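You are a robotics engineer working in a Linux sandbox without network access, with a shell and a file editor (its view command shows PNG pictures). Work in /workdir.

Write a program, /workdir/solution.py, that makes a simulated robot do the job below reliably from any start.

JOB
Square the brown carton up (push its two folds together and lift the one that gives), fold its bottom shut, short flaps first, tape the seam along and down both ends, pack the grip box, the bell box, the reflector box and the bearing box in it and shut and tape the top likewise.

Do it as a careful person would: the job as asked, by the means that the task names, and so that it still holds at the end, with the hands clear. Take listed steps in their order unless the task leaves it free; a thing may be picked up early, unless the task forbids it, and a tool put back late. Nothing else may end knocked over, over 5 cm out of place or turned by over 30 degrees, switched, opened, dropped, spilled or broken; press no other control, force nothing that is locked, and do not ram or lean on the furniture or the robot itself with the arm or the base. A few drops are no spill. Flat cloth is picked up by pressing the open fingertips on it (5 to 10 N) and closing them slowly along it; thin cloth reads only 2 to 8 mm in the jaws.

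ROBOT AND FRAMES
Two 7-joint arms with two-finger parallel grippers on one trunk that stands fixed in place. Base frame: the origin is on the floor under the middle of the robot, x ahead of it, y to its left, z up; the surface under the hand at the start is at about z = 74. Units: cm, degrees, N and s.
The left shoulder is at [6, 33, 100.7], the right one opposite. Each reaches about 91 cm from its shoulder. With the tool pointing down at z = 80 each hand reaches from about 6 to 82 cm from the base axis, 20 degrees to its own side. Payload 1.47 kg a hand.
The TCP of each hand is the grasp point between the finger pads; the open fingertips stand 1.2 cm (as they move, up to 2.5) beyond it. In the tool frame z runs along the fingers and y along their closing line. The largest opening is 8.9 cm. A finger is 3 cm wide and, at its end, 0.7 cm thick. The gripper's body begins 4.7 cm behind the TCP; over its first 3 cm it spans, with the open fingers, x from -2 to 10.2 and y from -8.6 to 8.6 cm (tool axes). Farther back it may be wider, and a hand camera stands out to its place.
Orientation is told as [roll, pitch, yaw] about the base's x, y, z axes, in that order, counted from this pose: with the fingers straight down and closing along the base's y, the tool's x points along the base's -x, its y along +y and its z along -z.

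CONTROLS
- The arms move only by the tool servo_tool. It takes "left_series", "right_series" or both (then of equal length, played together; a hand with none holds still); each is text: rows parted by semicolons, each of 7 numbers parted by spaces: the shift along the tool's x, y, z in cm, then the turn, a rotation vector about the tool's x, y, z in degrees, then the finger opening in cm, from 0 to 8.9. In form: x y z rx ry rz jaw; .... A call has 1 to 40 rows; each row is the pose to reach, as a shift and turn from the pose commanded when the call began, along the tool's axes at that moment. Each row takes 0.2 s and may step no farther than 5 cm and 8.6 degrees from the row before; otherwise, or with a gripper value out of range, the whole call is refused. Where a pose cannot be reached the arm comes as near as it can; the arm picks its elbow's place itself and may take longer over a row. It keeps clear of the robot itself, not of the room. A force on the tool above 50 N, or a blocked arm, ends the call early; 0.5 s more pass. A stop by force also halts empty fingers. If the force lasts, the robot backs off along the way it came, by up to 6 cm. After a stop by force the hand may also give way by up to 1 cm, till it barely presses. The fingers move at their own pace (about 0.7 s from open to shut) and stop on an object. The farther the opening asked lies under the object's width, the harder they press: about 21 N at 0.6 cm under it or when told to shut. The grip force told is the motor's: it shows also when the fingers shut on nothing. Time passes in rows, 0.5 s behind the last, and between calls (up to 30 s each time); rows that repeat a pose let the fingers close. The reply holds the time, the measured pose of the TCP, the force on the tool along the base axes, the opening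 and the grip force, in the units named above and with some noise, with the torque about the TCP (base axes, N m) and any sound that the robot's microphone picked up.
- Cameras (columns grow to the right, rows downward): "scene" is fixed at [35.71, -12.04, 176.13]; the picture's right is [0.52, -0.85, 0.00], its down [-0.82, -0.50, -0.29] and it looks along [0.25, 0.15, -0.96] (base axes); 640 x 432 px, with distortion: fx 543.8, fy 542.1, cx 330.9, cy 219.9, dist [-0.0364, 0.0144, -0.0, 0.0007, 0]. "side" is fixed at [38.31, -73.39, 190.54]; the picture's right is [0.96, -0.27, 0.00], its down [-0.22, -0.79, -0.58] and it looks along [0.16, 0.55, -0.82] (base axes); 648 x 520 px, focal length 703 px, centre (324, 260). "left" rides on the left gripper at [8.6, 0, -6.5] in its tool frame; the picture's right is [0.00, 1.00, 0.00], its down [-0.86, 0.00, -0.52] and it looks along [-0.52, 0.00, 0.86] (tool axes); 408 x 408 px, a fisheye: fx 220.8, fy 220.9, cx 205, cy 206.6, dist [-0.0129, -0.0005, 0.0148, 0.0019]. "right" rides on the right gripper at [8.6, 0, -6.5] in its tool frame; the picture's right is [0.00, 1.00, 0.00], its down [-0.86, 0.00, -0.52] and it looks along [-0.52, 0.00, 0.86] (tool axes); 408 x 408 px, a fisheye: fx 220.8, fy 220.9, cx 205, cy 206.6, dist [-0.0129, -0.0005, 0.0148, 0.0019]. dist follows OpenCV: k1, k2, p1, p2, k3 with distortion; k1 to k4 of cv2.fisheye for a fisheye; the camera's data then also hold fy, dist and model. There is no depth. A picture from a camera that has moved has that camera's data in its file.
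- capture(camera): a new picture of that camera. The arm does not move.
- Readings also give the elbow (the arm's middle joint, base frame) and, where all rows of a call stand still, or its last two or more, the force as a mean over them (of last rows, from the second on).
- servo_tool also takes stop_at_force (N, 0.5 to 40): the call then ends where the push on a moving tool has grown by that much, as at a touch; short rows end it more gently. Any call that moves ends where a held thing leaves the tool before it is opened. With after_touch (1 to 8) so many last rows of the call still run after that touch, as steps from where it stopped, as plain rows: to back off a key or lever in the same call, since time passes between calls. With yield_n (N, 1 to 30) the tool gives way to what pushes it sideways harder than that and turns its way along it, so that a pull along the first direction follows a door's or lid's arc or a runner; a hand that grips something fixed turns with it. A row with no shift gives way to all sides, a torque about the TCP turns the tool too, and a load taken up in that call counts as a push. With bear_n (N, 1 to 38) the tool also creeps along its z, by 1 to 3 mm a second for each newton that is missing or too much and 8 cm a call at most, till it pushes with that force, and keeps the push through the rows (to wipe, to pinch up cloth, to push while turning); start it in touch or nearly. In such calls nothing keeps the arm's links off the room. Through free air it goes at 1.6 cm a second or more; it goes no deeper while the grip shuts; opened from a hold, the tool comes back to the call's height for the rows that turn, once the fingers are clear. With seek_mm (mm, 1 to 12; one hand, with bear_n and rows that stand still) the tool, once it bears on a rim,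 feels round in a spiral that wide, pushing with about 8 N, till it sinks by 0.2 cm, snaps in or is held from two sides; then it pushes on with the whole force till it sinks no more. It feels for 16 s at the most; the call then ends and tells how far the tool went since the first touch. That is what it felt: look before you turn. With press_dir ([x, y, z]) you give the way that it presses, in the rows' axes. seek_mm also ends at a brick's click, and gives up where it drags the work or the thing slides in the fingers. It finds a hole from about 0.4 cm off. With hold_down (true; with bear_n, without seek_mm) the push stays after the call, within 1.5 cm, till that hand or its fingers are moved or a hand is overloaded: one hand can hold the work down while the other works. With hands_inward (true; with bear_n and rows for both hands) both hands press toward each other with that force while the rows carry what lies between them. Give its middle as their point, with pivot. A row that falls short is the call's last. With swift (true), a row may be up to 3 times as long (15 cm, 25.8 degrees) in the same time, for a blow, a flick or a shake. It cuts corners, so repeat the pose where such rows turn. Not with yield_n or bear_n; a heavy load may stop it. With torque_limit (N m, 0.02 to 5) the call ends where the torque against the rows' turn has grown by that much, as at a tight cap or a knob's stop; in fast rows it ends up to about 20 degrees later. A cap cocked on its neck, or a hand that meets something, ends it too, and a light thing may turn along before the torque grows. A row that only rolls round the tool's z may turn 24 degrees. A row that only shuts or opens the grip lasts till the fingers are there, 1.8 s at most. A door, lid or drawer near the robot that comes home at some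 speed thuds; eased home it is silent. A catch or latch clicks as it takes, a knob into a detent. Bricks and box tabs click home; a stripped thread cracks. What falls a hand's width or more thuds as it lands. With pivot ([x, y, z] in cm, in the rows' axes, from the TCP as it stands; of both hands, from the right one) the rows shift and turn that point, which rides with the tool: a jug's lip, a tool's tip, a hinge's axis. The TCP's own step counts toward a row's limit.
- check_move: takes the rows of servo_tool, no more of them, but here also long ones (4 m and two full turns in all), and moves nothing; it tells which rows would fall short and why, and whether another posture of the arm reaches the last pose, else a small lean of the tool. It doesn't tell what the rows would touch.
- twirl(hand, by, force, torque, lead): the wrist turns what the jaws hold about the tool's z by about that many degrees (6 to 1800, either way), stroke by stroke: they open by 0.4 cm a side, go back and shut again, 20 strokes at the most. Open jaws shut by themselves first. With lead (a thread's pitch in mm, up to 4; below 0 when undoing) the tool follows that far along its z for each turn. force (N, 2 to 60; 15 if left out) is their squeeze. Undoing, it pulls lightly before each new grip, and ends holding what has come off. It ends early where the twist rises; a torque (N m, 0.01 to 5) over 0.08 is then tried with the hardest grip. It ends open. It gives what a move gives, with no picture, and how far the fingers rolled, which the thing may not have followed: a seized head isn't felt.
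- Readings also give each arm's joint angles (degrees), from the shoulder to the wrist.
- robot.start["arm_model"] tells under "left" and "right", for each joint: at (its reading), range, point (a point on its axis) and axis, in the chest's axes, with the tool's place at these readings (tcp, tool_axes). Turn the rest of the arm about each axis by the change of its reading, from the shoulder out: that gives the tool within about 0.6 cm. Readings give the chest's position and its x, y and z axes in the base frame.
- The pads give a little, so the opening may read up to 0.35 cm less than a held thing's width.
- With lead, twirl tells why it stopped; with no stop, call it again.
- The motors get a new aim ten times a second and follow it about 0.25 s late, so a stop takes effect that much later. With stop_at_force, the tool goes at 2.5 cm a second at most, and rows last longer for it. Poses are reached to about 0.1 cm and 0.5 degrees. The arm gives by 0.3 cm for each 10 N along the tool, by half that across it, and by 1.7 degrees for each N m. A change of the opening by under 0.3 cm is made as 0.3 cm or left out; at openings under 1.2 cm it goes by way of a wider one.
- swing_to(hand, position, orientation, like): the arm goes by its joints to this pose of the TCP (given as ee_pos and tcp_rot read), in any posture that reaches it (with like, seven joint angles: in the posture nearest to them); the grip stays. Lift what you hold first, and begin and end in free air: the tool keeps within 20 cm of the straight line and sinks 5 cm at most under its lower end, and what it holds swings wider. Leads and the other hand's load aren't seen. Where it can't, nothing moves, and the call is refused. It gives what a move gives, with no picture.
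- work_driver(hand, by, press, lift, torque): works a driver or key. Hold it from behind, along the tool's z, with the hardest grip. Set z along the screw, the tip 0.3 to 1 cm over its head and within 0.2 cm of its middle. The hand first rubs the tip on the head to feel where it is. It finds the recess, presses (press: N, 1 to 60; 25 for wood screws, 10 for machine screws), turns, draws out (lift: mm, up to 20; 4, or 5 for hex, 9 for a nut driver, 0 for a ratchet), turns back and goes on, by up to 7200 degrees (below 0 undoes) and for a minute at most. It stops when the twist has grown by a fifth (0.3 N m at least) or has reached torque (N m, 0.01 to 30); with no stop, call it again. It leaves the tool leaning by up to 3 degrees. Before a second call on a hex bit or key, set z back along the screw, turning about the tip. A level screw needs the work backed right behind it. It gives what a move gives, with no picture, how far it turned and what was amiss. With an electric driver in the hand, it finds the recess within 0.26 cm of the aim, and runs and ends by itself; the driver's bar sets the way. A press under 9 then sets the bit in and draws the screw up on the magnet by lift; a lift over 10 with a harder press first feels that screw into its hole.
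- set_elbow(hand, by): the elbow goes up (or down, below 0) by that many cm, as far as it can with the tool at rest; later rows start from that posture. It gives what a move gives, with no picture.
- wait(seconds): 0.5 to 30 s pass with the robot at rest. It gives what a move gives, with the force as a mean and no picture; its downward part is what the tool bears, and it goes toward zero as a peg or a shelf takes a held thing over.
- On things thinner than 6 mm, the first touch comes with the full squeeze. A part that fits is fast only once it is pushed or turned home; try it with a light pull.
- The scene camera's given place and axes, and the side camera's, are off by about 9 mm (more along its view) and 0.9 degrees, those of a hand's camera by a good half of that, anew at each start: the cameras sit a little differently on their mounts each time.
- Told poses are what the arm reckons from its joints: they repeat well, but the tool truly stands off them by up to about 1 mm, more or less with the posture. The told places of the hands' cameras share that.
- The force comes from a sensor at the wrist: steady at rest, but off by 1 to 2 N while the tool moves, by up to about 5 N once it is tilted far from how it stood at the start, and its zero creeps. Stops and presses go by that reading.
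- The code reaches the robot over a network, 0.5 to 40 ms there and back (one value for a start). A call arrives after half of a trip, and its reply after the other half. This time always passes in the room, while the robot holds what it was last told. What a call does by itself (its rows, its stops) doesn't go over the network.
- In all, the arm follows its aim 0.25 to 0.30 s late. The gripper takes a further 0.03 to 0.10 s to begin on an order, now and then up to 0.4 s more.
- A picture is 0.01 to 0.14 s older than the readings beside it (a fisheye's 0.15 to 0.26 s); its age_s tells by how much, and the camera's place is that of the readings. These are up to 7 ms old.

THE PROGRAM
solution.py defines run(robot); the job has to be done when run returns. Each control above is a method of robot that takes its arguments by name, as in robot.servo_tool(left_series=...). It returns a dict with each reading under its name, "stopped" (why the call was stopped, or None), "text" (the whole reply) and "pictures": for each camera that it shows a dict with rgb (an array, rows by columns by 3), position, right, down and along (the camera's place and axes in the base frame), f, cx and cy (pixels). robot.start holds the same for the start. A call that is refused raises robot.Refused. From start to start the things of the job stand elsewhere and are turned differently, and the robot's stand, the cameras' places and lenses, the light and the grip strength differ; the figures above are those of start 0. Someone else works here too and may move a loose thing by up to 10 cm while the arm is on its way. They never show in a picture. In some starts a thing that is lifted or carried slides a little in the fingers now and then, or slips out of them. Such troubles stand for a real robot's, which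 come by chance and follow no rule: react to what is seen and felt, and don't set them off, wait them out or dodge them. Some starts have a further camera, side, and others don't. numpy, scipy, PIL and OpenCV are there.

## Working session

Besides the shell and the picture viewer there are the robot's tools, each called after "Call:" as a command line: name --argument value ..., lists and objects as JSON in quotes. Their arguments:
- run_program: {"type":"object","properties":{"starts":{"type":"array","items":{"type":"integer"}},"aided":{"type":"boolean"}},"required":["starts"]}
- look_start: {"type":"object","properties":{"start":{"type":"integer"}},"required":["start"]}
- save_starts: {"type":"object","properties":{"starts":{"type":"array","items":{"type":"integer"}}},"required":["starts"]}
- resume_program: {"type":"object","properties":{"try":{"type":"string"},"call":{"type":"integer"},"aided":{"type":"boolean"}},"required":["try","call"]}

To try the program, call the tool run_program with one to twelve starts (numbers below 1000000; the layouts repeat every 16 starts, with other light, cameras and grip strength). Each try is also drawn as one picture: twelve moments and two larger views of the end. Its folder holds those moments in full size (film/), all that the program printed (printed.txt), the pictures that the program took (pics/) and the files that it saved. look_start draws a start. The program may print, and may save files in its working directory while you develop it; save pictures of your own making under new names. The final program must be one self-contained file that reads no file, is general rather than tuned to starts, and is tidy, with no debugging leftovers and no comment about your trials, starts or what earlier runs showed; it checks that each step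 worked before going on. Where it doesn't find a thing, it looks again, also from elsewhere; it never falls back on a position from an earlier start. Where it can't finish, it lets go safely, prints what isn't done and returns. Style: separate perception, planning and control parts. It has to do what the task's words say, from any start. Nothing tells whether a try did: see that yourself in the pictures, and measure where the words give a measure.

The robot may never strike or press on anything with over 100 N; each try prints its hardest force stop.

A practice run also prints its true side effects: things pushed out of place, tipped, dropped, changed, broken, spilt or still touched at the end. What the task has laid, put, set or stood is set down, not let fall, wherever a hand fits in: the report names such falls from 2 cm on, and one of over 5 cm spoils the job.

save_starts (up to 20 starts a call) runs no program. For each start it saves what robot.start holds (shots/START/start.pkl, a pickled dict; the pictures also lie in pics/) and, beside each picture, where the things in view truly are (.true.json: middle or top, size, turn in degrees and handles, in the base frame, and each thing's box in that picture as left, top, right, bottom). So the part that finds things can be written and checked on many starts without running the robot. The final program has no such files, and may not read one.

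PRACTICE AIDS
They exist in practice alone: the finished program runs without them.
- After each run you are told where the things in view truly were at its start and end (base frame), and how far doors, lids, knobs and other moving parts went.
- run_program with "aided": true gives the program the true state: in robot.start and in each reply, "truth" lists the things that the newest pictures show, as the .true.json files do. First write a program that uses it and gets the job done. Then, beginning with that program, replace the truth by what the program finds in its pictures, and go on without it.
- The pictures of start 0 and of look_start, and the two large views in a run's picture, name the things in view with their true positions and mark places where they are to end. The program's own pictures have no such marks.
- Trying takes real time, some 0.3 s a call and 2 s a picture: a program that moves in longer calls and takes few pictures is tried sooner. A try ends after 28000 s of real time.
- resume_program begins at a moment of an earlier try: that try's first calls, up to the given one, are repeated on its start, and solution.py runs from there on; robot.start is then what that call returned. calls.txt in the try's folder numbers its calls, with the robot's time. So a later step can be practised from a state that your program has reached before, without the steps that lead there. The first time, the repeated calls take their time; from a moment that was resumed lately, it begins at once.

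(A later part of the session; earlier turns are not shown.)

```bash
cd /workdir/runs; for s in 39 44 37 27 29 30 32 33 34; do echo == $s; awk '/=== 1 /{f=1} /=== 2 /{f=0} f' 044_start$s/log.txt | grep -E "gave|Trying|confirm|opening spot|TRUE" | cut -c1-150; done
```

```text
== 39
opening spot [[66.6, -28.1, 55.5], [56.5, -26.1, 95.0]] [[132158.9, 132160.0, 132179.0, 0.0, 132158.8, 0.1, 0.5, 0.1, 0.0], [1.2, 1.2, 0.5, 3.6, 1.8, 
  confirm [0.1 0.  0.1] 0.94 136
     TRUE [52.5, -18.6, 81.3] -88.0 bbf=0 btf=0 bw=178 fbf=0 ftf=0 lbf=0 ltf=0 lw=2 rbf=0 rtf=-0 rw=2
opening spot [[56.8, -25.4, 91.9], [56.5, -25.7, 95.0]] [[9.8, 1.6, 0.7, 1.6, 2.0, 2.5, 2.1, 0.5, 0.0], [1.5, 1.0, 0.5, 2.3, 1.4, 4.9, 2.1, 0.6, 0.1]]
  confirm [ 0.1  0.2 -0.3] 0.76 132
     TRUE [52.1, -19.1, 81.3] -85.0 bbf=0 btf=0 bw=178 fbf=0 ftf=0 lbf=0 ltf=0 lw=2 rbf=0 rtf=-0 rw=2
opening spot [[56.8, -25.5, 94.4], [56.5, -25.5, 95.8]] [[4.1, 1.1, 0.6, 2.1, 1.6, 3.4, 2.3, 0.6, 0.0], [1.2, 0.9, 0.5, 2.1, 1.2, 5.3, 2.3, 0.6, 0.1]]
  confirm [0.  0.1 0.1] 0.83 139
     TRUE [51.8, -19.2, 81.3] -84.0 bbf=0 btf=0 bw=178 fbf=0 ftf=0 lbf=0 ltf=0 lw=2 rbf=0 rtf=-0 rw=2
opening spot [[56.6, -25.5, 95.6], [56.5, -25.5, 95.8]] [[2.1, 1.0, 0.5, 2.6, 1.3, 4.5, 2.1, 0.5, 0.0], [1.2, 0.9, 0.5, 2.2, 1.2, 5.3, 2.3, 0.6, 0.0]]
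  confirm [ 0.1 -0.   0.3] 0.8 85
    gave [-1.7 18.1  3.6] [  1.5 -14.6   3.7]
    gave [ 0.4  4.4 -1.1] [ 0.3 -4.3  1.2]
     TRUE [52.9, -29.2, 81.3] -84.0 bbf=0 btf=0 bw=143 fbf=0 ftf=0 lbf=0 ltf=0 lw=37 rbf=0 rtf=-0 rw=37
  confirm [ 0.1 -0.1  0.1] 0.84 135
     TRUE [52.9, -28.7, 81.3] -85.0 bbf=0 btf=0 bw=88 fbf=0 ftf=0 lbf=0 ltf=0 lw=92 rbf=0 rtf=-0 rw=92
== 44
opening spot [[57.3, -21.7, 83.0], [55.2, -20.7, 74.2]] [[12.3, 20.5, 0.7, 20.0, 1.4, 0.1, 0.0, 0.0, 0.0], [2.0, 1.3, 1.3, 0.9, 1.0, 4.7, 0.1, 0.0, 0.
  confirm [0.  0.  0.2] 0.84 136
     TRUE [53.2, -13.3, 81.3] -102.0 bbf=0 btf=0 bw=178 fbf=0 ftf=0 lbf=0 ltf=0 lw=2
opening spot [[55.9, -21.1, 78.1], [55.2, -20.5, 74.2]] [[12.9, 20.3, 0.8, 4.4, 1.0, 1.1, 0.0, 0.0, 0.0], [2.0, 1.3, 1.2, 0.9, 0.9, 4.7, 0.1, 0.0, 0.2
  confirm [ 0.  -0.   0.2] 0.87 138
     TRUE [53.1, -12.8, 81.3] -104.0 bbf=0 btf=0 bw=178 fbf=0 ftf=0 lbf=0 ltf=0 lw=2
opening spot [[55.5, -20.7, 75.6], [55.2, -20.7, 74.2]] [[4.9, 4.1, 1.0, 1.6, 0.9, 2.8, 0.0, 0.0, 0.0], [2.0, 1.3, 1.3, 1.0, 1.1, 4.7, 0.0, 0.0, 0.0]]
  confirm [ 0.1 -0.   0.1] 0.87 133
     TRUE [53.2, -12.8, 81.3] -105.0 bbf=0 btf=0 bw=178 fbf=0 ftf=0 lbf=0 ltf=0 lw=2
opening spot [[55.4, -20.8, 74.5], [55.2, -20.4, 74.2]] [[3.1, 2.3, 1.3, 1.3, 1.1, 3.7, 0.0, 0.0, 0.0], [2.0, 1.3, 1.2, 0.9, 0.9, 4.7, 0.1, 0.0, 0.0]]
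  confirm [ 0.1 -0.   0.1] 0.88 135
     TRUE [53.2, -12.6, 81.3] -105.0 bbf=0 btf=0 bw=178 fbf=0 ftf=0 lbf=0 ltf=0 lw=2
opening spot [[55.3, -20.6, 74.5], [55.2, -20.6, 74.2]] [[2.6, 2.3, 1.2, 0.9, 1.0, 3.9, 0.1, 0.0, 0.0], [2.0, 1.3, 1.2, 0.9, 1.0, 4.7, 0.1, 0.0, 0.0]]
  confirm [ 0. -0. -0.] 0.8 96
    gave [ 3.9 16.8  0.3] [ -3.9 -14.6   3.9]
Trying to square the carton up: stopped in row 5 (left hand): the arm was blocked (hand on something outside); the commanded pose is now the measured 
     TRUE [54.2, -11.8, 81.3] -107.0 bbf=0 btf=0 bw=171 fbf=0 ftf=0 lbf=0 ltf=0 lw=9 rbf=0 rtf=-0 rw=9
opening spot [[56.2, -19.7, 73.2], [55.2, -20.7, 74.2]] [[5.4, 1.4, 3.5, 0.8, 1.4, 2.3, 0.6, 0.1, 0.0], [2.0, 1.3, 1.3, 0.9, 1.0, 4.7, 0.1, 0.1, 0.2]]
  confirm [ 0.1 -0.   0.1] 0.84 109
     TRUE [53.2, -12.7, 81.3] -106.0 bbf=0 btf=0 bw=176 fbf=0 ftf=0 lbf=0 ltf=0 lw=4 rbf=0 rtf=-0 rw=9
opening spot [[55.3, -20.6, 74.2], [55.2, -20.6, 74.2]] [[2.0, 1.3, 1.3, 0.9, 1.1, 4.3, 0.1, 0.0, 0.0], [2.0, 1.3, 1.3, 0.9, 1.0, 4.7, 0.1, 0.0, 0.0]]
  confirm [ 0. -0. -0.] 0.79 91
    gave [ 0.6  3.1 -1.5] [-1.  -3.9  1.5]
     TRUE [50.4, -22.7, 81.3] -106.0 bbf=0 btf=0 bw=150 fbf=0 ftf=0 lbf=0 ltf=0 lw=30 rbf=0 rtf=-0 rw=30
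  confirm [ 0.1  0.  -0.2] 0.87 128
     TRUE [50.4, -22.6, 81.3] -106.0 bbf=0 btf=0 bw=88 fbf=0 ftf=0 lbf=0 ltf=0 lw=92 rbf=0 rtf=-0 rw=92
== 37
opening spot [[64.0, -13.4, 96.5], [51.5, -9.4, 80.8]] [[93.8, 41.6, 0.5, 510.0, 0.4, 0.0, 4.8, 1.2, 0.0], [0.4, 0.0, 0.4, 0.7, 0.0, 0.2, 0.1, 0.3, 1.
  confirm [0.1 0.  0.1] 0.81 129
     TRUE [48.8, -2.3, 81.3] -98.0 bbf=0 btf=0 bw=178 fbf=0 ftf=0 lbf=0 ltf=0 lw=2
opening spot [[51.9, -9.9, 82.1], [51.0, -9.6, 81.7]] [[0.3, 0.0, 0.4, 1.7, 0.0, 0.1, 0.3, 0.1, 0.0], [0.3, 0.0, 0.4, 0.7, 0.0, 0.2, 0.1, 0.1, 0.1]]
  confirm [0.1 0.  1. ] 0.82 96
    gave [ 0.6  4.4 -1.6] [-0.8 -4.9  2.3]
     TRUE [47.4, -12.6, 81.3] -98.0 bbf=0 btf=-1 bw=145 fbf=0 ftf=0 lbf=0 ltf=0 lw=35 rbf=0 rtf=3 rw=35
  confirm [ 0.1 -0.   0.2] 0.81 133
     TRUE [47.5, -12.6, 81.3] -98.0 bbf=0 btf=-1 bw=88 fbf=0 ftf=0 lbf=0 ltf=0 lw=92 rbf=0 rtf=1 rw=92
== 27
opening spot [[63.8, -10.9, 73.5], [55.8, -5.5, 90.0]] [[1.0, 1.7, 66.7, 20.0, 7.5, 0.0, 0.0, 0.0, 0.0], [0.2, 0.0, 0.4, 0.3, 0.0, 0.1, 0.0, 0.0, 1.3]
  confirm [ 0.1 -0.1  0.2] 0.85 115
     TRUE [52.1, 1.6, 81.3] -91.0 bbf=0 btf=0 bw=178 fbf=0 ftf=0 lbf=0 ltf=0 lw=2 rbf=0 rtf=-0 rw=2
opening spot [[56.2, -5.2, 88.9], [55.8, -5.2, 90.0]] [[0.3, 0.0, 0.4, 0.3, 0.0, 0.1, 0.0, 0.0, 0.0], [0.2, 0.0, 0.4, 0.3, 0.0, 0.1, 0.0, 0.0, 0.1]]
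  confirm [ 0.1 -0.2  0.3] 0.78 87
    gave [ 0.4 16.9 -0.2] [ -0.2 -15.4   3.9]
    gave [ 0.5 17.1 -0.5] [ -0.2 -15.7   3.8]
Trying to square the carton up: the fold does not give.
     TRUE [52.2, 2.1, 81.3] -91.0 bbf=0 btf=0 bw=178 fbf=0 ftf=0 lbf=0 ltf=0 lw=2 rbf=0 rtf=-0 rw=2
opening spot [[56.2, -4.6, 88.5], [55.2, -5.0, 90.8]] [[0.4, 0.0, 0.6, 0.1, 0.0, 0.1, 0.0, 0.0, 0.0], [0.2, 0.0, 0.4, 0.2, 0.0, 0.1, 0.0, 0.0, 0.1]]
  confirm [ 0.1 -0.3  0.7] 0.78 85
    gave [ 0.3 17.3 -0.4] [ -0.7 -15.5   3.8]
    gave [ 0.2  4.9 -1.6] [-0.3 -4.5  1.4]
     TRUE [51.9, -8.0, 81.3] -91.0 bbf=0 btf=0 bw=143 fbf=0 ftf=0 lbf=0 ltf=0 lw=37 rbf=-0 rtf=-0 rw=37
  confirm [ 0.1 -0.2  0.3] 0.86 104
     TRUE [52.0, -7.6, 81.3] -91.0 bbf=0 btf=0 bw=88 fbf=0 ftf=0 lbf=0 ltf=0 lw=92 rbf=-0 rtf=-0 rw=92
== 29
opening spot [[65.0, -9.1, 104.4], [59.0, -9.8, 83.3]] [[8.6, 9.9, 0.5, 633.6, 1.1, 0.0, 1.1, 0.3, 0.0], [0.2, 0.0, 0.5, 0.3, 0.1, 0.0, 0.0, 0.1, 1.0]
  confirm [0.1 0.  0.2] 0.88 133
     TRUE [55.7, -3.0, 81.3] -94.0 bbf=0 btf=0 bw=178 fbf=0 ftf=0 lbf=0 ltf=0 lw=2 rbf=0 rtf=-0 rw=2
opening spot [[59.5, -10.3, 86.4], [59.0, -9.7, 82.5]] [[0.1, 0.1, 0.5, 1.6, 0.1, 0.0, 0.0, 0.0, 0.0], [0.2, 0.0, 0.5, 0.3, 0.1, 0.0, 0.0, 0.0, 0.1]]
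  confirm [0.1 0.  0.1] 0.84 97
    gave [ 0.5 16.1 -0.3] [ -1.  -14.    3.6]
    gave [ 0.3 16.6 -0.2] [ -0.7 -14.1   3.8]
Trying to square the carton up: the fold does not give.
     TRUE [55.7, -2.7, 81.3] -94.0 bbf=0 btf=0 bw=178 fbf=0 ftf=0 lbf=0 ltf=0 lw=2 rbf=0 rtf=-0 rw=2
opening spot [[59.5, -10.0, 86.3], [58.5, -9.3, 83.3]] [[0.2, 0.0, 0.5, 1.0, 0.1, 0.0, 0.0, 0.0, 0.0], [0.3, 0.0, 0.5, 0.1, 0.0, 0.0, 0.0, 0.0, 0.2]]
  confirm [ 0.  -0.   0.3] 0.82 98
    gave [ 1.4 16.7 -0.1] [ -1.3 -14.2   3.5]
    gave [ 1.6 16.5  0.4] [ -1.  -14.6   3.7]
Trying to square the carton up: the fold does not give.
     TRUE [55.7, -2.4, 81.3] -94.0 bbf=0 btf=0 bw=178 fbf=0 ftf=0 lbf=0 ltf=0 lw=2 rbf=-0 rtf=-0 rw=2
opening spot [[59.5, -9.6, 86.2], [58.5, -9.3, 83.3]] [[0.3, 0.0, 0.5, 0.7, 0.0, 0.0, 0.0, 0.0, 0.0], [0.3, 0.0, 0.5, 0.1, 0.0, 0.0, 0.0, 0.0, 0.2]]
  confirm [ 0.1 -0.1  0.3] 0.83 98
    gave [ 0.7 16.3  0.3] [ -0.8 -14.5   3.3]
    gave [ 0.4  4.2 -1.2] [-0.3 -4.3  1.2]
     TRUE [55.1, -12.7, 81.3] -94.0 bbf=0 btf=0 bw=146 fbf=0 ftf=0 lbf=0 ltf=0 lw=34 rbf=-0 rtf=-0 rw=34
  confirm [0.1 0.1 0.1] 0.83 124
     TRUE [55.1, -12.7, 81.3] -94.0 bbf=0 btf=0 bw=88 fbf=0 ftf=0 lbf=0 ltf=0 lw=92 rbf=-0 rtf=-0 rw=92
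== 30
opening spot [[58.3, -20.0, 89.8], [52.2, -21.4, 72.5]] [[6.1, 6.8, 0.6, 26.6, 0.4, 0.0, 0.0, 0.0, 0.0], [0.2, 0.1, 0.5, 1.2, 0.3, 0.5, 0.3, 0.0, 0.9]
  confirm [0.1 0.  0.1] 0.86 145
     TRUE [50.7, -13.9, 81.3] -106.0 bbf=0 btf=0 bw=178 fbf=0 ftf=0 lbf=0 ltf=0 lw=2 rbf=0 rtf=-0 rw=2
opening spot [[52.6, -21.8, 74.1], [52.2, -21.4, 72.5]] [[0.2, 0.2, 0.5, 2.6, 0.4, 0.3, 0.1, 0.0, 0.0], [0.2, 0.1, 0.6, 1.2, 0.3, 0.5, 0.3, 0.0, 0.1]]
  confirm [0.  0.  0.2] 0.84 102
    gave [ 1.8  4.9 -1.5] [-1.1 -5.5  2.1]
     TRUE [47.9, -23.9, 81.3] -106.0 bbf=0 btf=0 bw=145 fbf=0 ftf=0 lbf=0 ltf=0 lw=35 rbf=0 rtf=-0 rw=35
  confirm [ 0.1  0.2 -0.2] 0.87 135
     TRUE [47.9, -23.8, 81.3] -106.0 bbf=0 btf=0 bw=88 fbf=0 ftf=0 lbf=0 ltf=0 lw=92 rbf=0 rtf=-0 rw=92
== 32
opening spot [[63.8, -22.3, 92.8], [53.2, -16.9, 71.7]] [[348.5, 55.2, 0.7, 205.6, 26.8, 0.0, 9.8, 2.4, 0.0], [0.1, 0.0, 0.4, 0.8, 0.1, 0.2, 0.0, 0.3,
  confirm [ 0.1 -0.   0. ] 0.83 139
     TRUE [51.7, -9.9, 81.3] -105.0 bbf=0 btf=0 bw=178 fbf=0 ftf=0 lbf=0 ltf=0 lw=2 rbf=0 rtf=-0
opening spot [[53.8, -17.8, 74.9], [52.8, -17.5, 72.5]] [[0.2, 0.3, 0.3, 2.7, 0.1, 0.1, 0.1, 0.0, 0.0], [0.1, 0.1, 0.3, 0.8, 0.1, 0.3, 0.0, 0.0, 0.1]]
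  confirm [ 0.  -0.1  0. ] 0.87 123
     TRUE [51.2, -9.7, 81.3] -106.0 bbf=0 btf=0 bw=178 fbf=0 ftf=0 lbf=0 ltf=0 lw=2 rbf=0 rtf=-0
opening spot [[53.2, -17.7, 74.1], [52.8, -17.0, 72.5]] [[0.2, 0.1, 0.3, 1.5, 0.1, 0.2, 0.1, 0.0, 0.0], [0.1, 0.0, 0.3, 0.8, 0.1, 0.3, 0.0, 0.0, 0.1]]
  confirm [-0.  -0.  -0.1] 0.87 95
    gave [ 1.5  4.4 -1.4] [-1.2 -4.3  1.1]
     TRUE [48.4, -19.7, 81.3] -106.0 bbf=0 btf=0 bw=144 fbf=0 ftf=0 lbf=0 ltf=0 lw=36 rbf=0 rtf=-0 rw=36
  confirm [ 0.1 -0.1 -0.4] 0.91 135
     TRUE [48.4, -19.7, 81.3] -105.0 bbf=0 btf=0 bw=88 fbf=0 ftf=0 lbf=0 ltf=0 lw=92 rbf=0 rtf=-0 rw=92
== 33
opening spot [[61.0, -24.6, 83.5], [52.8, -22.6, 75.0]] [[12.4, 64.9, 3.4, 27.7, 55.1, 0.0, 0.0, 0.0, 0.0], [0.3, 0.2, 0.6, 1.5, 0.5, 0.3, 0.2, 0.0, 1
  confirm [ 0.1 -0.1  0.4] 0.85 148
     TRUE [50.7, -15.0, 81.3] -105.0 bbf=0 btf=0 bw=178 fbf=0 ftf=0 lbf=0 ltf=0 lw=2 rbf=0 rtf=0 rw=2
opening spot [[53.0, -23.0, 75.3], [52.8, -22.6, 75.0]] [[0.3, 0.2, 0.6, 2.6, 0.7, 0.2, 0.1, 0.0, 0.0], [0.3, 0.2, 0.6, 1.5, 0.5, 0.3, 0.2, 0.0, 0.0]]
  confirm [-0.   0.1 -0.1] 0.85 101
    gave [ 0.8  4.3 -1.2] [-1.4 -4.5  1.7]
     TRUE [48.2, -25.0, 81.3] -105.0 bbf=0 btf=0 bw=145 fbf=0 ftf=0 lbf=0 ltf=0 lw=35 rbf=0 rtf=-0 rw=35
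  confirm [ 0.1  0.1 -0. ] 0.85 124
     TRUE [48.2, -25.0, 81.3] -105.0 bbf=0 btf=0 bw=88 fbf=0 ftf=0 lbf=0 ltf=0 lw=92 rbf=0 rtf=0 rw=92
== 34
opening spot [[66.7, -11.0, 107.7], [60.5, -13.0, 90.0]] [[2.1, 32.2, 0.4, 16594.1, 14.3, 0.0, 0.0, 0.0, 0.0], [0.0, 0.1, 0.2, 0.2, 0.1, 0.0, 0.0, 0.0
  confirm [ 0.  -0.   0.1] 0.86 122
     TRUE [56.6, -6.5, 81.3] -87.0 bbf=0 btf=0 bw=178 fbf=0 ftf=0 lbf=0 ltf=0 lw=2
opening spot [[61.0, -13.3, 92.7], [60.5, -13.0, 90.0]] [[0.0, 0.1, 0.2, 0.6, 0.1, 0.0, 0.0, 0.0, 0.0], [0.0, 0.1, 0.2, 0.2, 0.1, 0.0, 0.0, 0.0, 0.1]]
  confirm [ 0.  -0.1 -0.2] 0.86 95
    gave [-0.9 16.7  1.6] [  0.8 -13.3   3.4]
    gave [-1.5 16.4  0.9] [  0.6 -14.    3.7]
Trying to square the carton up: the fold does not give.
     TRUE [56.5, -6.1, 81.3] -87.0 bbf=0 btf=0 bw=178 fbf=0 ftf=0 lbf=0 ltf=0 lw=2 rtf=-0
opening spot [[60.8, -12.8, 92.9], [60.8, -12.8, 89.2]] [[0.0, 0.1, 0.2, 0.5, 0.1, 0.1, 0.0, 0.0, 0.0], [0.0, 0.1, 0.2, 0.2, 0.1, 0.0, 0.0, 0.0, 0.1]]
  confirm [ 0.1 -0.2 -0.1] 0.83 91
    gave [-1.6 16.4  1.1] [  0.6 -13.9   3.3]
    gave [-0.4  4.6 -1.2] [ 0.1 -4.3  1.1]
     TRUE [57.0, -16.3, 81.3] -87.0 bbf=0 btf=0 bw=151 fbf=0 ftf=0 lbf=0 ltf=0 lw=29 rbf=-0 rtf=-0
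  confirm [ 0.1 -0.1 -0.1] 0.94 145
     TRUE [57.1, -16.2, 81.3] -87.0 bbf=0 btf=0 bw=88 fbf=0 ftf=0 lbf=0 ltf=0 lw=92 rbf=-0 rtf=-0 rw=92
```

```bash
cd /workdir/runs; ls | tail -32 | tr '\n' ' '; for s in 27 29 37 30 34; do echo == $s; awk '/=== 1 /{f=1} /=== 2 /{f=0} f' 044_start$s/log.txt | grep -E "gave|press (32|41)|stop" | cut -c1-150 | awk '/gave/{print last; print; next} {last=$0}'; done; ls /tmp/*.py /workdir/dev/src/s*.py; cat /workdir/dev/src/s2.py
```

```text
032_start4 033_start8 034_start8 035_start8 036_start16 036_start17 036_start18 036_start19 037_start17 038_start20 038_start21 038_start22 038_start23 038_start24 038_start25 038_start26 038_start28 039_start28 040_start28 041_start28 042_start28 043_start9 044_start27 044_start29 044_start30 044_start31 044_start32 044_start33 044_start34 044_start37 044_start39 044_start44 == 27
    press 32 [ 0.7 -0.4] [1.53 1.39]
    gave [ 0.4 16.9 -0.2] [ -0.2 -15.4   3.9]
    press 41 [0.6 1. ] [2.35 2.17]
    gave [ 0.5 17.1 -0.5] [ -0.2 -15.7   3.8]
    press 32 [ 0.3 -0.2] [1.54 1.41]
    gave [ 0.3 17.3 -0.4] [ -0.7 -15.5   3.8]
    press 41 [ 1.4 -0.3] [2.33 2.2 ]
    gave [ 0.2  4.9 -1.6] [-0.3 -4.5  1.4]
== 29
    press 32 [ 0.9 -0.6] [1.69 1.65]
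    gave [ 0.5 16.1 -0.3] [ -1.  -14.    3.6]
    press 41 [1.9 0.1] [2.4 2.4]
    gave [ 0.3 16.6 -0.2] [ -0.7 -14.1   3.8]
    press 32 [ 0.4 -0.4] [1.72 1.67]
    gave [ 1.4 16.7 -0.1] [ -1.3 -14.2   3.5]
    press 41 [1.6 0.8] [2.4  2.37]
    gave [ 1.6 16.5  0.4] [ -1.  -14.6   3.7]
    press 32 [ 1.3 -0.5] [1.68 1.66]
    gave [ 0.7 16.3  0.3] [ -0.8 -14.5   3.3]
    press 41 [2.4 0.8] [2.4  2.34]
    gave [ 0.4  4.2 -1.2] [-0.3 -4.3  1.2]
== 37
    press 32 [3.3 0.3] [1.2  1.08]
    gave [ 0.6  4.4 -1.6] [-0.8 -4.9  2.3]
== 30
    press 32 [2.9 0. ] [1.2 1.2]
    gave [ 1.8  4.9 -1.5] [-1.1 -5.5  2.1]
== 34
    press 32 [0.8 0.6] [1.61 1.62]
    gave [-0.9 16.7  1.6] [  0.8 -13.3   3.4]
    press 41 [1.7 1.4] [2.39 2.37]
    gave [-1.5 16.4  0.9] [  0.6 -14.    3.7]
    press 32 [0.4 1. ] [1.63 1.6 ]
    gave [-1.6 16.4  1.1] [  0.6 -13.9   3.3]
    press 41 [2.1 1.9] [2.4  2.35]
    gave [-0.4  4.6 -1.2] [ 0.1 -4.3  1.1]
/tmp/base.py
/tmp/col.py
/tmp/e1.py
/tmp/e2.py
/tmp/e3.py
/tmp/exp_open.py
/tmp/h.py
/tmp/k.py
/tmp/k1.py
/tmp/lay.py
/tmp/ov.py
/tmp/p1.py
/tmp/p2.py
/tmp/p3.py
/tmp/p4.py
/tmp/simroll.py
/tmp/simroll2.py
/tmp/simroll3.py
/tmp/t.py
/tmp/t1.py
/tmp/t2.py
/tmp/tab.py
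/workdir/dev/src/s1.py
/workdir/dev/src/s2.py
def run(robot):
    arms=Arms(robot)
    arms.park('left','right')
    T=vec(48,-12,100)
    V=view_pose(vec(48,12,105),vec(48,-12,105),Z)
    arms.prepare('left',[V])
    A=Pose(T,axes_from(-Z,-Y),8.8)
    arms.prepare('right',[A])
    arms.move(rest=2,left=V,right=A)
    import pickle; out=[]
    for R,ws in ((axes_from(-Z,-Y),(8.8,6.2,5.0,0)),(axes_from(-Z,-X),(5.0,))):
        for w in ws:
            arms.move(rest=5,right=Pose(T,R,w))
            r=robot.capture(camera='left'); d=r['pictures']['left']; d['rgb']=np.asarray(d['rgb']); out.append((d,arms.pose('right')[:]))
    pickle.dump(out,open('hand.pkl','wb'))
```

```bash
cd /workdir/runs; sed -n 1,60p 044_start29/calls.txt | cut -c1-200 | sed -n 40,60p; awk '/=== 1 /{f=1} /=== 2 /{f=0} f' 044_start29/log.txt | sed -n 15,50p | cut -c1-150
```

```text
40 78.9 s swing_to
41 81.0 s servo_tool
42 81.0 s capture
43 81.1 s capture
44 85.5 s servo_tool
45 87.5 s swing_to
46 89.7 s swing_to
47 92.4 s servo_tool
48 92.4 s capture
49 92.5 s capture
50 93.8 s servo_tool
51 95.3 s servo_tool
52 97.9 s servo_tool
53 99.4 s servo_tool
54 100.9 s servo_tool
55 102.5 s servo_tool
56 109.4 s servo_tool
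57 112.1 s servo_tool
58 113.7 s servo_tool
59 115.2 s servo_tool
60 116.7 s servo_tool
  costs [0.1] chose 0 0.1
  confirm [0.1 0.  0.1] 0.84 97
    press 32 [17.8 18.3] [0. 0.]
    press 32 [11.5 11.2] [0.6 0.6]
    press 32 [6.1 5.6] [1.2 1.2]
    press 32 [ 0.9 -0.6] [1.69 1.65]
    gave [ 0.5 16.1 -0.3] [ -1.  -14.    3.6]
    press 41 [28.  27.7] [0. 0.]
    press 41 [21.4 20.6] [0.6 0.6]
    press 41 [15.2 13.5] [1.2 1.2]
    press 41 [9.3 7.8] [1.8 1.8]
    press 41 [1.9 0.1] [2.4 2.4]
    gave [ 0.3 16.6 -0.2] [ -0.7 -14.1   3.8]
Trying to square the carton up: the fold does not give.
     in square_up:1906 > open_up:1936 call 65
  carton
     [ 59.5 -10.   86.3   2.3  -0.    0. ] 1.00 283
     [ 59.5 -10.   86.3   2.2  -0.    0. ] 1.00 283
     TRUE [55.7, -2.7, 81.3] -94.0 bbf=0 btf=0 bw=178 fbf=0 ftf=0 lbf=0 ltf=0 lw=2 rbf=0 rtf=-0 rw=2
opening spot [[59.5, -10.0, 86.3], [58.5, -9.3, 83.3]] [[0.2, 0.0, 0.5, 1.0, 0.1, 0.0, 0.0, 0.0, 0.0], [0.3, 0.0, 0.5, 0.1, 0.0, 0.0, 0.0, 0.0, 0.2]]
  costs [0.2] chose 0 0.2
  confirm [ 0.  -0.   0.3] 0.82 98
    press 32 [17.2 18. ] [0. 0.]
    press 32 [12.6 11.3] [0.6 0.6]
    press 32 [6.5 5.8] [1.2 1.2]
    press 32 [ 0.4 -0.4] [1.72 1.67]
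    gave [ 1.4 16.7 -0.1] [ -1.3 -14.2   3.5]
    press 41 [27.9 26.9] [0. 0.]
    press 41 [21.7 20.5] [0.6 0.6]
    press 41 [15.7 14.6] [1.2 1.2]
    press 41 [8.9 7.1] [1.8 1.8]
    press 41 [1.6 0.8] [2.4  2.37]
    gave [ 1.6 16.5  0.4] [ -1.  -14.6   3.7]
Trying to square the carton up: the fold does not give.
     in square_up:1906 > open_up:1936 call 99
  carton
```

```bash
cd /workdir/runs; cat /tmp/exp_open.py | head -70; for r in 040_start28 041_start28 042_start28 043_start9; do echo == $r; (cat $r/log.txt 2>/dev/null || cat $r/printed.txt) | cut -c1-170 | head -48; done
```

```text
def open_up(self):
        spot, arms = self.carton.spot, self.arms
        plan = self.planner.choose([opening_plan()], spot)
        self.approach(plan, self.carton._replace(corner=30))
        arms.move(**plan['near'])
        arms.feel_in(plan['down'], 9)
        A=rot(Z,spot.yaw)
        def rep(tag):
            DEV.robot.capture(camera='right')
            builtins.print(tag, DEV.calls, *[x for h in HANDS for x in ((arms.load(h)@A).round(1)[::2], round((vec(*arms.state[h+'_wrist_torque'])@A*100)[1]), ((arms.pose(h).p-arms.aim[h].p)@A).round(2)[::2], round((arms.pose(h).R@turn_between(arms.pose(h).R,arms.aim[h].R)@A)[1],1), '|')], DEV.T['brown carton back wall']['now'])
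        def go(c,push):
            arms.move(0.3, rest=3, left=spot.pose(stop_pose(FOLD,2,push)), right=spot.pose(lift_pose(FOLD,c,push))); rep((c,push))
        rep('down')
        for c,p in [(2,0.5),(2,1.0),(5,1.0),(5,1.3),(5,1.6),(8,1.6),(8,1.9),(11,1.9)]: go(c,p)
        raise SystemExit
Job.open_up = open_up
== 040_start28
=== 1 square the carton up: call 24 clock 41.8 cpu 1
opening spot [[57.2, -21.5, 82.9], [54.0, -20.1, 76.7]] [[12.3, 21.3, 21.0, 7.6, 0.1, 0.0, 0.0, 0.0], [3.8, 1.7, 5.5, 1.5, 5.7, 0.0, 0.0, 0.5]]
  costs [0.1 0.1 0.2] chose 0 0.1
  confirm [ 0.1  0.  -0. ] 0.84 128
    press 9 [4.9 1. ] [0. 0.]
    press 9 [2.9 0.6] [0.17 0.04]
    press 9 [2.4 0.7] [0.27 0.06]
    press 9 [ 1.4 -0.1] [0.36 0.08]
    slid [ 2.3 -0.7  5.9] [ 3.1 -2.   7. ]
  carton
     [ 54.3 -20.4  78.2   2.4  -0.    0. ] 0.99 231
     [ 54.3 -20.4  78.2   2.4  -0.    0. ] 0.99 231
     TRUE [51.7, -12.8, 81.3] -102.0 bbf=0 btf=0 bw=178 fbf=0 ftf=0 lbf=0 ltf=0 lw=2
opening spot [[54.3, -20.4, 78.2], [54.0, -20.4, 76.7]] [[8.7, 6.8, 4.7, 1.6, 3.1, 0.0, 0.0, 0.0], [2.6, 2.2, 5.6, 1.7, 5.7, 0.0, 0.0, 0.1]]
  costs [0.  0.1 0.2] chose 0 0.0
  confirm [ 0.1 -0.   0.3] 0.86 130
    press 9 [3.9 0.4] [0. 0.]
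    press 9 [3.1 0. ] [0.14 0.01]
    press 9 [1.7 0.4] [0.25 0.01]
    press 9 [0.6 0.3] [0.3  0.03]
    slid [-0.4  1.5  7.7] [ 2.7 -1.2  6.9]
  carton
     [ 54.2 -20.5  77.3   2.3  -0.    0. ] 0.99 224
     [ 54.2 -20.5  77.3   2.3  -0.    0. ] 1.00 225
     TRUE [51.7, -12.8, 81.3] -102.0 bbf=0 btf=0 bw=178 fbf=0 ftf=0 lbf=0 ltf=0 lw=2
opening spot [[54.2, -20.5, 77.3], [53.5, -20.5, 76.7]] [[4.9, 4.0, 5.4, 1.8, 4.0, 0.0, 0.0, 0.0], [1.9, 1.2, 4.2, 1.3, 9.4, 0.0, 0.0, 0.1]]
  costs [0.  0.1 0.2] chose 0 0.0
  confirm [ 0.1 -0.   0.2] 0.85 128
    press 9 [4.  0.7] [0. 0.]
    press 9 [3.3 0.3] [0.14 0.02]
    press 9 [2.3 0.4] [0.26 0.04]
    press 9 [1.  0.6] [0.34 0.05]
    slid [3.  1.3 6.7] [ 2.7 -0.9  6.8]
  carton
     [ 53.7 -20.5  76.7   2.7  -0.    0. ] 0.99 222
     [ 53.7 -20.5  76.7   2.7  -0.    0. ] 0.99 222
     TRUE [51.3, -12.9, 81.3] -103.0 bbf=0 btf=0 bw=178 fbf=0 ftf=0 lbf=0 ltf=0 lw=2
opening spot [[53.7, -20.5, 76.7], [53.5, -20.5, 76.7]] [[3.1, 1.2, 4.6, 1.5, 7.9, 0.0, 0.0, 0.0], [2.2, 1.2, 4.3, 1.4, 9.4, 0.0, 0.0, 0.0]]
  costs [3.1] chose 0 3.1
  confirm [ 0.1 -0.1  0.2] 0.85 82
    press 25 [9.7 8.9] [0. 0.]
    press 25 [3.2 1.2] [0.6 0.6]
    press 25 [ 0.8 -0.3] [0.85 0.7 ]
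== 041_start28
=== 1 square the carton up: call 24 clock 41.8 cpu 0
opening spot [[57.2, -21.5, 82.9], [54.0, -20.1, 76.7]] [[12.3, 21.3, 21.0, 7.6, 0.1, 0.0, 0.0, 0.0], [3.8, 1.7, 5.5, 1.5, 5.7, 0.0, 0.0, 0.5]]
  costs [0.1 0.1 0.2] chose 0 0.1
  confirm [0.  0.1 0.2] 0.83 126
    press 9 [5.1 1.3] [0. 0.]
    press 9 [ 3.7 -0.1] [0.18 0.05]
    press 9 [1.7 0. ] [0.31 0.04]
    press 9 [1.6 0.1] [0.37 0.04]
    press 9 [0.1 0.2] [0.42 0.05]
    slid [ 1.9 -0.7  7.2] [ 2.6 -1.2  7. ]
  carton
     [ 54.3 -20.4  77.9   2.6  -0.    0. ] 1.00 233
     [ 54.3 -20.4  77.9   2.5  -0.    0. ] 1.00 233
     TRUE [51.8, -12.8, 81.3] -102.0 bbf=0 btf=0 bw=178 fbf=0 ftf=0 lbf=0 ltf=0 lw=2
opening spot [[54.3, -20.4, 77.9], [54.0, -20.4, 76.7]] [[6.1, 6.8, 5.2, 1.7, 3.2, 0.0, 0.0, 0.0], [2.6, 2.2, 5.5, 1.7, 5.7, 0.0, 0.0, 0.1]]
  costs [0.  0.1 0.2] chose 0 0.0
  confirm [ 0.1 -0.   0.3] 0.87 131
    press 9 [4.4 1.7] [0. 0.]
    press 9 [ 2.5 -0.4] [0.15 0.06]
    press 9 [ 2.2 -0.4] [0.24 0.05]
    press 9 [ 0.7 -0.4] [0.32 0.03]
    slid [0.3 1.4 7.7] [ 3.  -0.8  6.9]
  carton
     [ 54.1 -20.4  77.4   2.   -0.    0. ] 0.99 232
     [ 54.1 -20.4  77.4   2.   -0.    0. ] 0.99 232
     TRUE [51.7, -12.8, 81.3] -102.0 bbf=0 btf=0 bw=178 fbf=0 ftf=0 lbf=0 ltf=0 lw=2
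opening spot [[54.1, -20.4, 77.4], [54.0, -20.4, 76.7]] [[3.6, 4.0, 5.1, 1.7, 4.2, 0.0, 0.0, 0.0], [2.6, 2.2, 5.6, 1.8, 5.7, 0.0, 0.0, 0.0]]
  costs [3.6] chose 0 3.6
  confirm [ 0.1 -0.1  0.1] 0.89 85
== 042_start28
=== 1 square the carton up: call 24 clock 41.8 cpu 0
opening spot [[57.2, -21.5, 82.9], [54.0, -20.1, 76.7]] [[12.3, 20.4, 21.0, 7.6, 0.1, 0.0, 0.0, 0.0], [3.8, 1.6, 5.5, 1.5, 5.7, 0.0, 0.0, 0.5]]
  costs [0.1 0.1 0.2] chose 0 0.1
  confirm [0.1 0.1 0.2] 0.83 127
    press 9 [4.7 1.7] [0. 0.]
    press 9 [ 2.1 -0.2] [0.16 0.06]
    press 9 [ 2.2 -0.2] [0.24 0.05]
    press 9 [ 0.7 -0.2] [0.32 0.05]
    slid [ 2.3 -1.4  6.3] [ 2.7 -1.2  6.7]
  carton
     [ 54.2 -20.4  78.1   2.5  -0.    0. ] 0.97 228
     [ 54.2 -20.4  78.1   2.5  -0.    0. ] 0.97 228
     TRUE [51.7, -12.7, 81.3] -102.0 bbf=0 btf=0 bw=178 fbf=0 ftf=0 lbf=0 ltf=0 lw=2
opening spot [[54.2, -20.4, 78.1], [53.0, -19.7, 80.0]] [[6.1, 6.7, 4.7, 1.6, 3.2, 0.0, 0.0, 0.0], [5.5, 2.6, 2.3, 0.4, 7.3, 0.0, 0.0, 0.2]]
  costs [0.  0.1 0.2] chose 0 0.0
  confirm [0.1 0.  0.3] 0.87 130
    press 9 [4.4 1.1] [0. 0.]
    press 9 [2.5 0.7] [0.15 0.04]
    press 9 [ 2.3 -0.5] [0.24 0.06]
    press 9 [ 0.8 -0.3] [0.32 0.05]
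    slid [ 2.3 -1.2  6.4] [ 2.9 -0.8  6.7]
  carton
     [ 53.2 -19.7  80.    2.   -0.    0. ] 0.98 258
     [ 53.2 -19.7  80.    2.   -0.    0. ] 0.98 258
     TRUE [50.3, -12.2, 81.3] -100.0 bbf=0 btf=0 bw=178 fbf=0 ftf=0 lbf=0 ltf=0 lw=2
opening spot [[53.2, -19.7, 80.0], [53.0, -19.7, 80.0]] [[6.5, 3.9, 2.7, 0.5, 6.2, 0.0, 0.0, 0.0], [5.5, 2.6, 2.3, 0.4, 7.3, 0.0, 0.0, 0.0]]
  costs [0.  0.1 0.2] chose 0 0.0
  confirm [ 0.1 -0.   0.2] 0.81 122
    press 9 [3.7 0.1] [0. 0.]
    press 9 [ 3.2 -0.2] [0.13 0.  ]
    press 9 [1.5 0. ] [ 0.24 -0.  ]
    slid [0.2 2.  7.4] [0.3 0.5 6.9]
  carton
     [ 53.1 -19.8  79.9   2.4  -0.    0. ] 1.00 248
     [ 53.1 -19.8  79.9   2.4  -0.    0. ] 1.00 248
     TRUE [50.3, -12.2, 81.3] -100.0 bbf=0 btf=0 bw=178 fbf=0 ftf=0 lbf=0 ltf=0 lw=2
opening spot [[53.1, -19.8, 79.9], [53.0, -19.8, 80.0]] [[6.5, 2.6, 2.7, 0.5, 6.5, 0.0, 0.0, 0.0], [5.5, 2.6, 2.4, 0.4, 7.3, 0.0, 0.0, 0.0]]
  costs [6.5] chose 0 6.5
  confirm [ 0.1 -0.1  0.1] 0.8 89
== 043_start9
    stop: left hand out of reach, approached as far as the arm can: row 1 (row 1: the arm would meet the robot's body; short by 1.6 cm and 0.0 degrees) [[-54.0, -68.6, 10
left_ee_pos: [48.26, -5.94, 87.99]
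left_tcp_rot: [72.9, -22.6, -124.6]
left_wrist_force: [0.4, 0.1, -0.5]
left_wrist_torque: [-0.03, -0.02, -0.02]
left_gripper_width: 5.0
left_grip_force: 0.0
left_joint angles: [-54.0, -68.6, 103.0, 137.0, 175.0, 46.3, 4.9]
left_elbow: [-6.1, 7.61, 110.32]
left hand out of reach, approached as far as the arm can: row 1 (row 1: the arm would meet the robot's body; short by 1.6 cm and 0.0 degrees)
right_ee_pos: [35.94, -42.0, 105.32]
right_tcp_rot: [0.0, 0.0, 0.1]
right_wrist_force: [0.2, -0.5, 0.2]
right_wrist_torque: [0.07, 0.01, -0.01]
right_gripper_width: 8.88
right_grip_force: 0.0
right_joint angles: [49.6, -52.0, -42.6, 130.0, -32.3, 92.9, -161.7]
right_elbow: [-4.72, -51.12, 121.8]
left joints allow a turn about the tool's z of: [0.0, -170.0]
right joints allow a turn about the tool's z of: [360.0, -60.0]
chest position: [0.02, 0.0, 100
    stop: left hand out of reach, approached as far as the arm can: row 1 (row 1: the arm would meet the robot's body; short by 2.6 cm and 0.0 degrees) [[-46.7, -77.8, 97
left_ee_pos: [47.68, -5.69, 92.44]
left_tcp_rot: [77.1, -12.5, -116.6]
left_wrist_force: [0.1, -0.2, -0.9]
left_wrist_torque: [-0.05, -0.08, 0.05]
left_gripper_width: 5.0
left_grip_force: 0.0
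left_joint angles: [-46.7, -77.8, 97.7, 132.4, 175.5, 26.5, 6.9]
left_elbow: [-9.9, 8.49, 106.19]
left hand out of reach, approached as far as the arm can: row 1 (row 1: the arm would meet the robot's body; short by 2.6 cm and 0.0 degrees)
right_ee_pos: [36.02, -41.99, 105.29]
right_tcp_rot: [0.0, 0.0, 0.1]
right_wrist_force: [0.3, -0.3, 0.4]
right_wrist_torque: [0.05, 0.03, -0.02]
right_gripper_width: 8.88
right_grip_force: 0.1
right_joint angles: [49.7, -51.9, -42.7, 129.9, -32.3, 92.8, -161.8]
right_elbow: [-4.72, -51.12, 121.8]
left joints allow a turn about the tool's z of: [0.0, -170.0]
right joints allow a turn about the tool's z of: [360.0, -60.0]
chest position: [0.02, 0.0, 100
```

```bash
cd /workdir/runs; for r in 040_start28 041_start28 042_start28; do echo == $r; cut -c1-170 $r/printed.txt | head -30; done; diff <(grep -A12 "^def stop_pose" ../dev/src_ctx7/e_plan.py) <(grep -A12 "^def stop_pose" ../dev/src/e_plan.py); grep -A22 "^def opening_plan" ../dev/src_ctx7/e_plan.py;  grep -A22 "def open_up" ../dev/src_ctx7/i_job.py
```

```text
== 040_start28
24 [10.   1.   2.2] [ -4. -16. -10.] [ 0.91 -0.27  0.1 ] 0.0 | [-7.8 -0.3  0.7] [ 2. 12.  1.] [-0.36 -0.06 -0.01] 0.0 |
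28 [10.6  0.4  2.5] [  1. -17.  -1.] [ 0.99 -0.3   0.07] 0.0 | [-8.2  0.1  0.9] [-2. 14.  0.] [-0.47 -0.05  0.01] 0.0 |
32 [12.3 -0.5  2.7] [  2. -23.  -6.] [ 1.14 -0.31  0.04] 0.0 | [-9.7  0.1  1.4] [ 1. 16. -1.] [-0.53 -0.09  0.08] 0.0 |
36 [13.4 -0.3  0.6] [  6. -22.  -7.] [ 1.29 -0.39 -0.01] 0.0 | [-11.4   0.1   2.2] [-2. 21. -1.] [-0.66 -0.06  0.11] 0.0 |
40 [16.4 -0.2  0.8] [  0. -28. -10.] [ 1.52 -0.4  -0.03] 0.0 | [-13.7  -0.3   2.8] [ 1. 20.  0.] [-0.72 -0.16  0.12] 0.0 |
44 [19.   0.6  1.1] [ -2. -31. -17.] [ 1.7  -0.44 -0.06] 0.0 | [-15.2  -0.3   3.8] [ 0. 25.  0.] [-0.88 -0.16  0.19] 0.0 |
48 [21.4  1.5  2.2] [  6. -34. -19.] [ 1.94 -0.52 -0.11] 0.0 | [-17.3  -0.2   4.5] [ 0. 22.  0.] [-0.99 -0.23  0.28] 0.0 |
52 [24.   0.8  0.7] [ -3. -40. -30.] [ 2.23 -0.57 -0.12] 0.0 | [-19.5  -0.6   5.7] [ 0. 26.  0.] [-1.13 -0.21  0.34] 0.0 |
{'brown carton back wall': 177.8, 'brown carton left wall': 2.3, 'brown carton right wall': 2.3}
== 041_start28
down 72 [-0.3  0.3] -1 [ 0. -0.] -0.1 | [0.1 0.3] 8 [ 0.02 -0.01] -0.1 | 178.0
(2, 1.0) 74 [15.5  3.2] -28 [1.34 0.04] 1.1 | [-16.3   0.9] 26 [-1.    0.02] -0.7 | 178.0
(2, 1.6) 76 [21.4  4.3] -40 [1.94 0.03] 1.6 | [-22.8   1.1] 32 [-1.52  0.02] -1.0 | 178.0
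(5, 1.6) 78 [21.7  4.3] -38 [1.97 0.03] 1.6 | [-22.8   0.5] 35 [-1.48  0.04] -1.0 | 178.0
(8, 1.6) 80 [21.8  4.3] -40 [1.99 0.04] 1.6 | [-23.    0.9] 35 [-1.49  0.03] -1.0 | 178.0
(8, 1.9) 82 [25.8  6.8] -45 [2.32 0.08] 1.9 | [-27.5   1.1] 43 [-1.73  0.05] -1.1 | 177.9
(8, 2.2) 84 [29.2  8. ] -51 [2.59 0.11] 2.2 | [-30.4   1.4] 48 [-1.99  0.05] -1.3 | 177.9
(8, 2.5) 86 [32.5  8. ] -60 [2.93 0.1 ] 2.5 | [-34.5   1.6] 51 [-2.18 -0.02] -1.4 | 177.9
(11, 2.5) 88 [32.9  7.7] -58 [2.97 0.1 ] 2.5 | [-34.5   2.2] 49 [-2.18  0.04] -1.4 | 177.9
(14, 2.5) 90 [33.3  7.7] -60 [3.  0.1] 2.5 | [-34.9   3.1] 50 [-2.23  0.07] -1.4 | 177.9
== 042_start28
down 89 [-0.2  0.3] 2 [0.04 0.01] -0.1 | [0. 0.] 2 [ 0.02 -0.03] -0.1 | 178.0
(2, 0.5) 91 [9.3 1.8] -14 [0.78 0.06] 0.5 | [-9.2  0.3] 14 [-0.57 -0.02] -0.5 | 178.0
(2, 1.0) 93 [15.2  3.9] -25 [1.26 0.05] 0.9 | [-15.8   0.4] 22 [-1.03 -0.01] -0.7 | 178.0
(5, 1.0) 95 [15.3  4.1] -24 [1.28 0.05] 0.9 | [-15.7  -0.3] 25 [-1.   -0.02] -0.7 | 178.0
(5, 1.3) 97 [18.9  5.6] -30 [1.57 0.05] 1.1 | [-20.3  -0.1] 33 [-1.28 -0.01] -0.9 | 177.9
(5, 1.6) 99 [22.3  6.9] -38 [1.93 0.08] 1.4 | [-24.3   0.2] 37 [-1.53 -0.01] -1.0 | 177.9
(8, 1.6) 101 [22.6  6.6] -39 [1.94 0.08] 1.4 | [-23.5   0.7] 37 [-1.48  0.02] -1.0 | 177.9
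(8, 1.9) 103 [25.8  7.8] -45 [2.23 0.1 ] 1.7 | [-27.6   2.2] 40 [-1.72  0.07] -1.1 | 172.2
(11, 1.9) 105 [26.1  7.6] -43 [2.23 0.11] 1.7 | [-27.1   3.1] 36 [-1.71  0.12] -1.0 | 169.2
3c3
<     lean = np.interp(corner, (30, 95), (4, 45))
---
>     lean = np.interp(corner, (30, 95), (9, 45))
5c5
<     edge = vec(fold + CARD * sin(min(corner, 90)) - push, 0, TABLE + 0.12 + 1.3 * sin(lean))
---
>     edge = vec(fold + CARD * sin(min(corner, 90)) - push, 0, TABLE + np.interp(corner, (10, 30), (0, 0.12)) + 1.3 * sin(lean))
def opening_plan(squeeze=1.8):
    """Pushes the flat carton's folds together and lifts the right one, while both move to the right."""
    def pose(hand, corner, push, up=0.0):
        fold = FOLD - OPENING_SHIFT * (1 - cos(min(corner, 90)))
        return shifted((stop_pose if hand == 'left' else lift_pose)(fold, corner, push), up * Z)

    def arc(corners):
        return both(pose, [(c, np.interp(c, (8, 15, 25, 70), (squeeze, 0.6, 0.2, 0))) for c in corners])

    back = [lift_pose(FOLD - OPENING_SHIFT, corner) for corner in steps(100, 30, 7)]
    return {'over': both(pose, [(2, -1.3, 11)]), 'near': both(pose, [(2, -1.3, 2)]), 'down': both(pose, [(2, -1.3)]),
            'push': both(pose, [(2, 1.0)]), 'give': arc(steps(2, 20, 0.75)), 'raise': arc(steps(20, 100, 4)),
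            'ease': {'right': back},
            'away': {'left': [shifted(pose('left', 100, -2), 10 * Z)], 'right': [shifted(back[-1], 9 * Z - 2 * X)]}}


def overbend_plan(fold, corner):
    """Bends the half open carton well past square, so that it springs back to square."""
    def pose(hand, angle):
        down = np.interp(angle, (50, 95, 110, 135), (0, 0.5, 0.5, 0.3))
        return stop_pose(fold, angle) if hand == 'left' else cradle_pose(fold, angle, down)

    def beside(gap, up):
    def open_up(self):
        spot, arms = self.carton.spot, self.arms
        plan = self.planner.choose([opening_plan()], spot)
        half_open = spot.point(X * (FOLD - OPENING_SHIFT - LONG / 2 - SHORT / 2 * cos(30)))
        self.approach(plan, self.carton._replace(x=half_open[0], y=half_open[1], corner=30))
        arms.move(**plan['near'])
        arms.feel_in(plan['down'], 9)
        arms.move(0.3, rest=3, **plan['push'])
        shifts = arms.press(25, {hand: -SIDE[hand] * heading(spot.yaw) for hand in HANDS}, 2.0)
        plan = plan_at(spot, opening_plan(1.0 + np.linalg.norm(shifts['left'] - shifts['right']) / 2))
        arms.move(rest=2, **plan['give'])
        print('    gave', arms.load('left'), arms.load('right'))  #DEV
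        if np.linalg.norm(arms.load('right')) > 18:
            raise Failed('the fold does not give')
        arms.move(**plan['raise'])
        print('    raised', arms.load('left'), arms.load('right'))  #DEV
        arms.move(**plan['ease'])
        arms.move(**plan['away'])

    def overbend(self):
        carton, arms = self.carton, self.arms
        fold = LONG / 2 + SHORT / 2 * cos(carton.corner)
        plan = self.planner.choose([overbend_plan(fold, carton.corner)], carton.spot)
```

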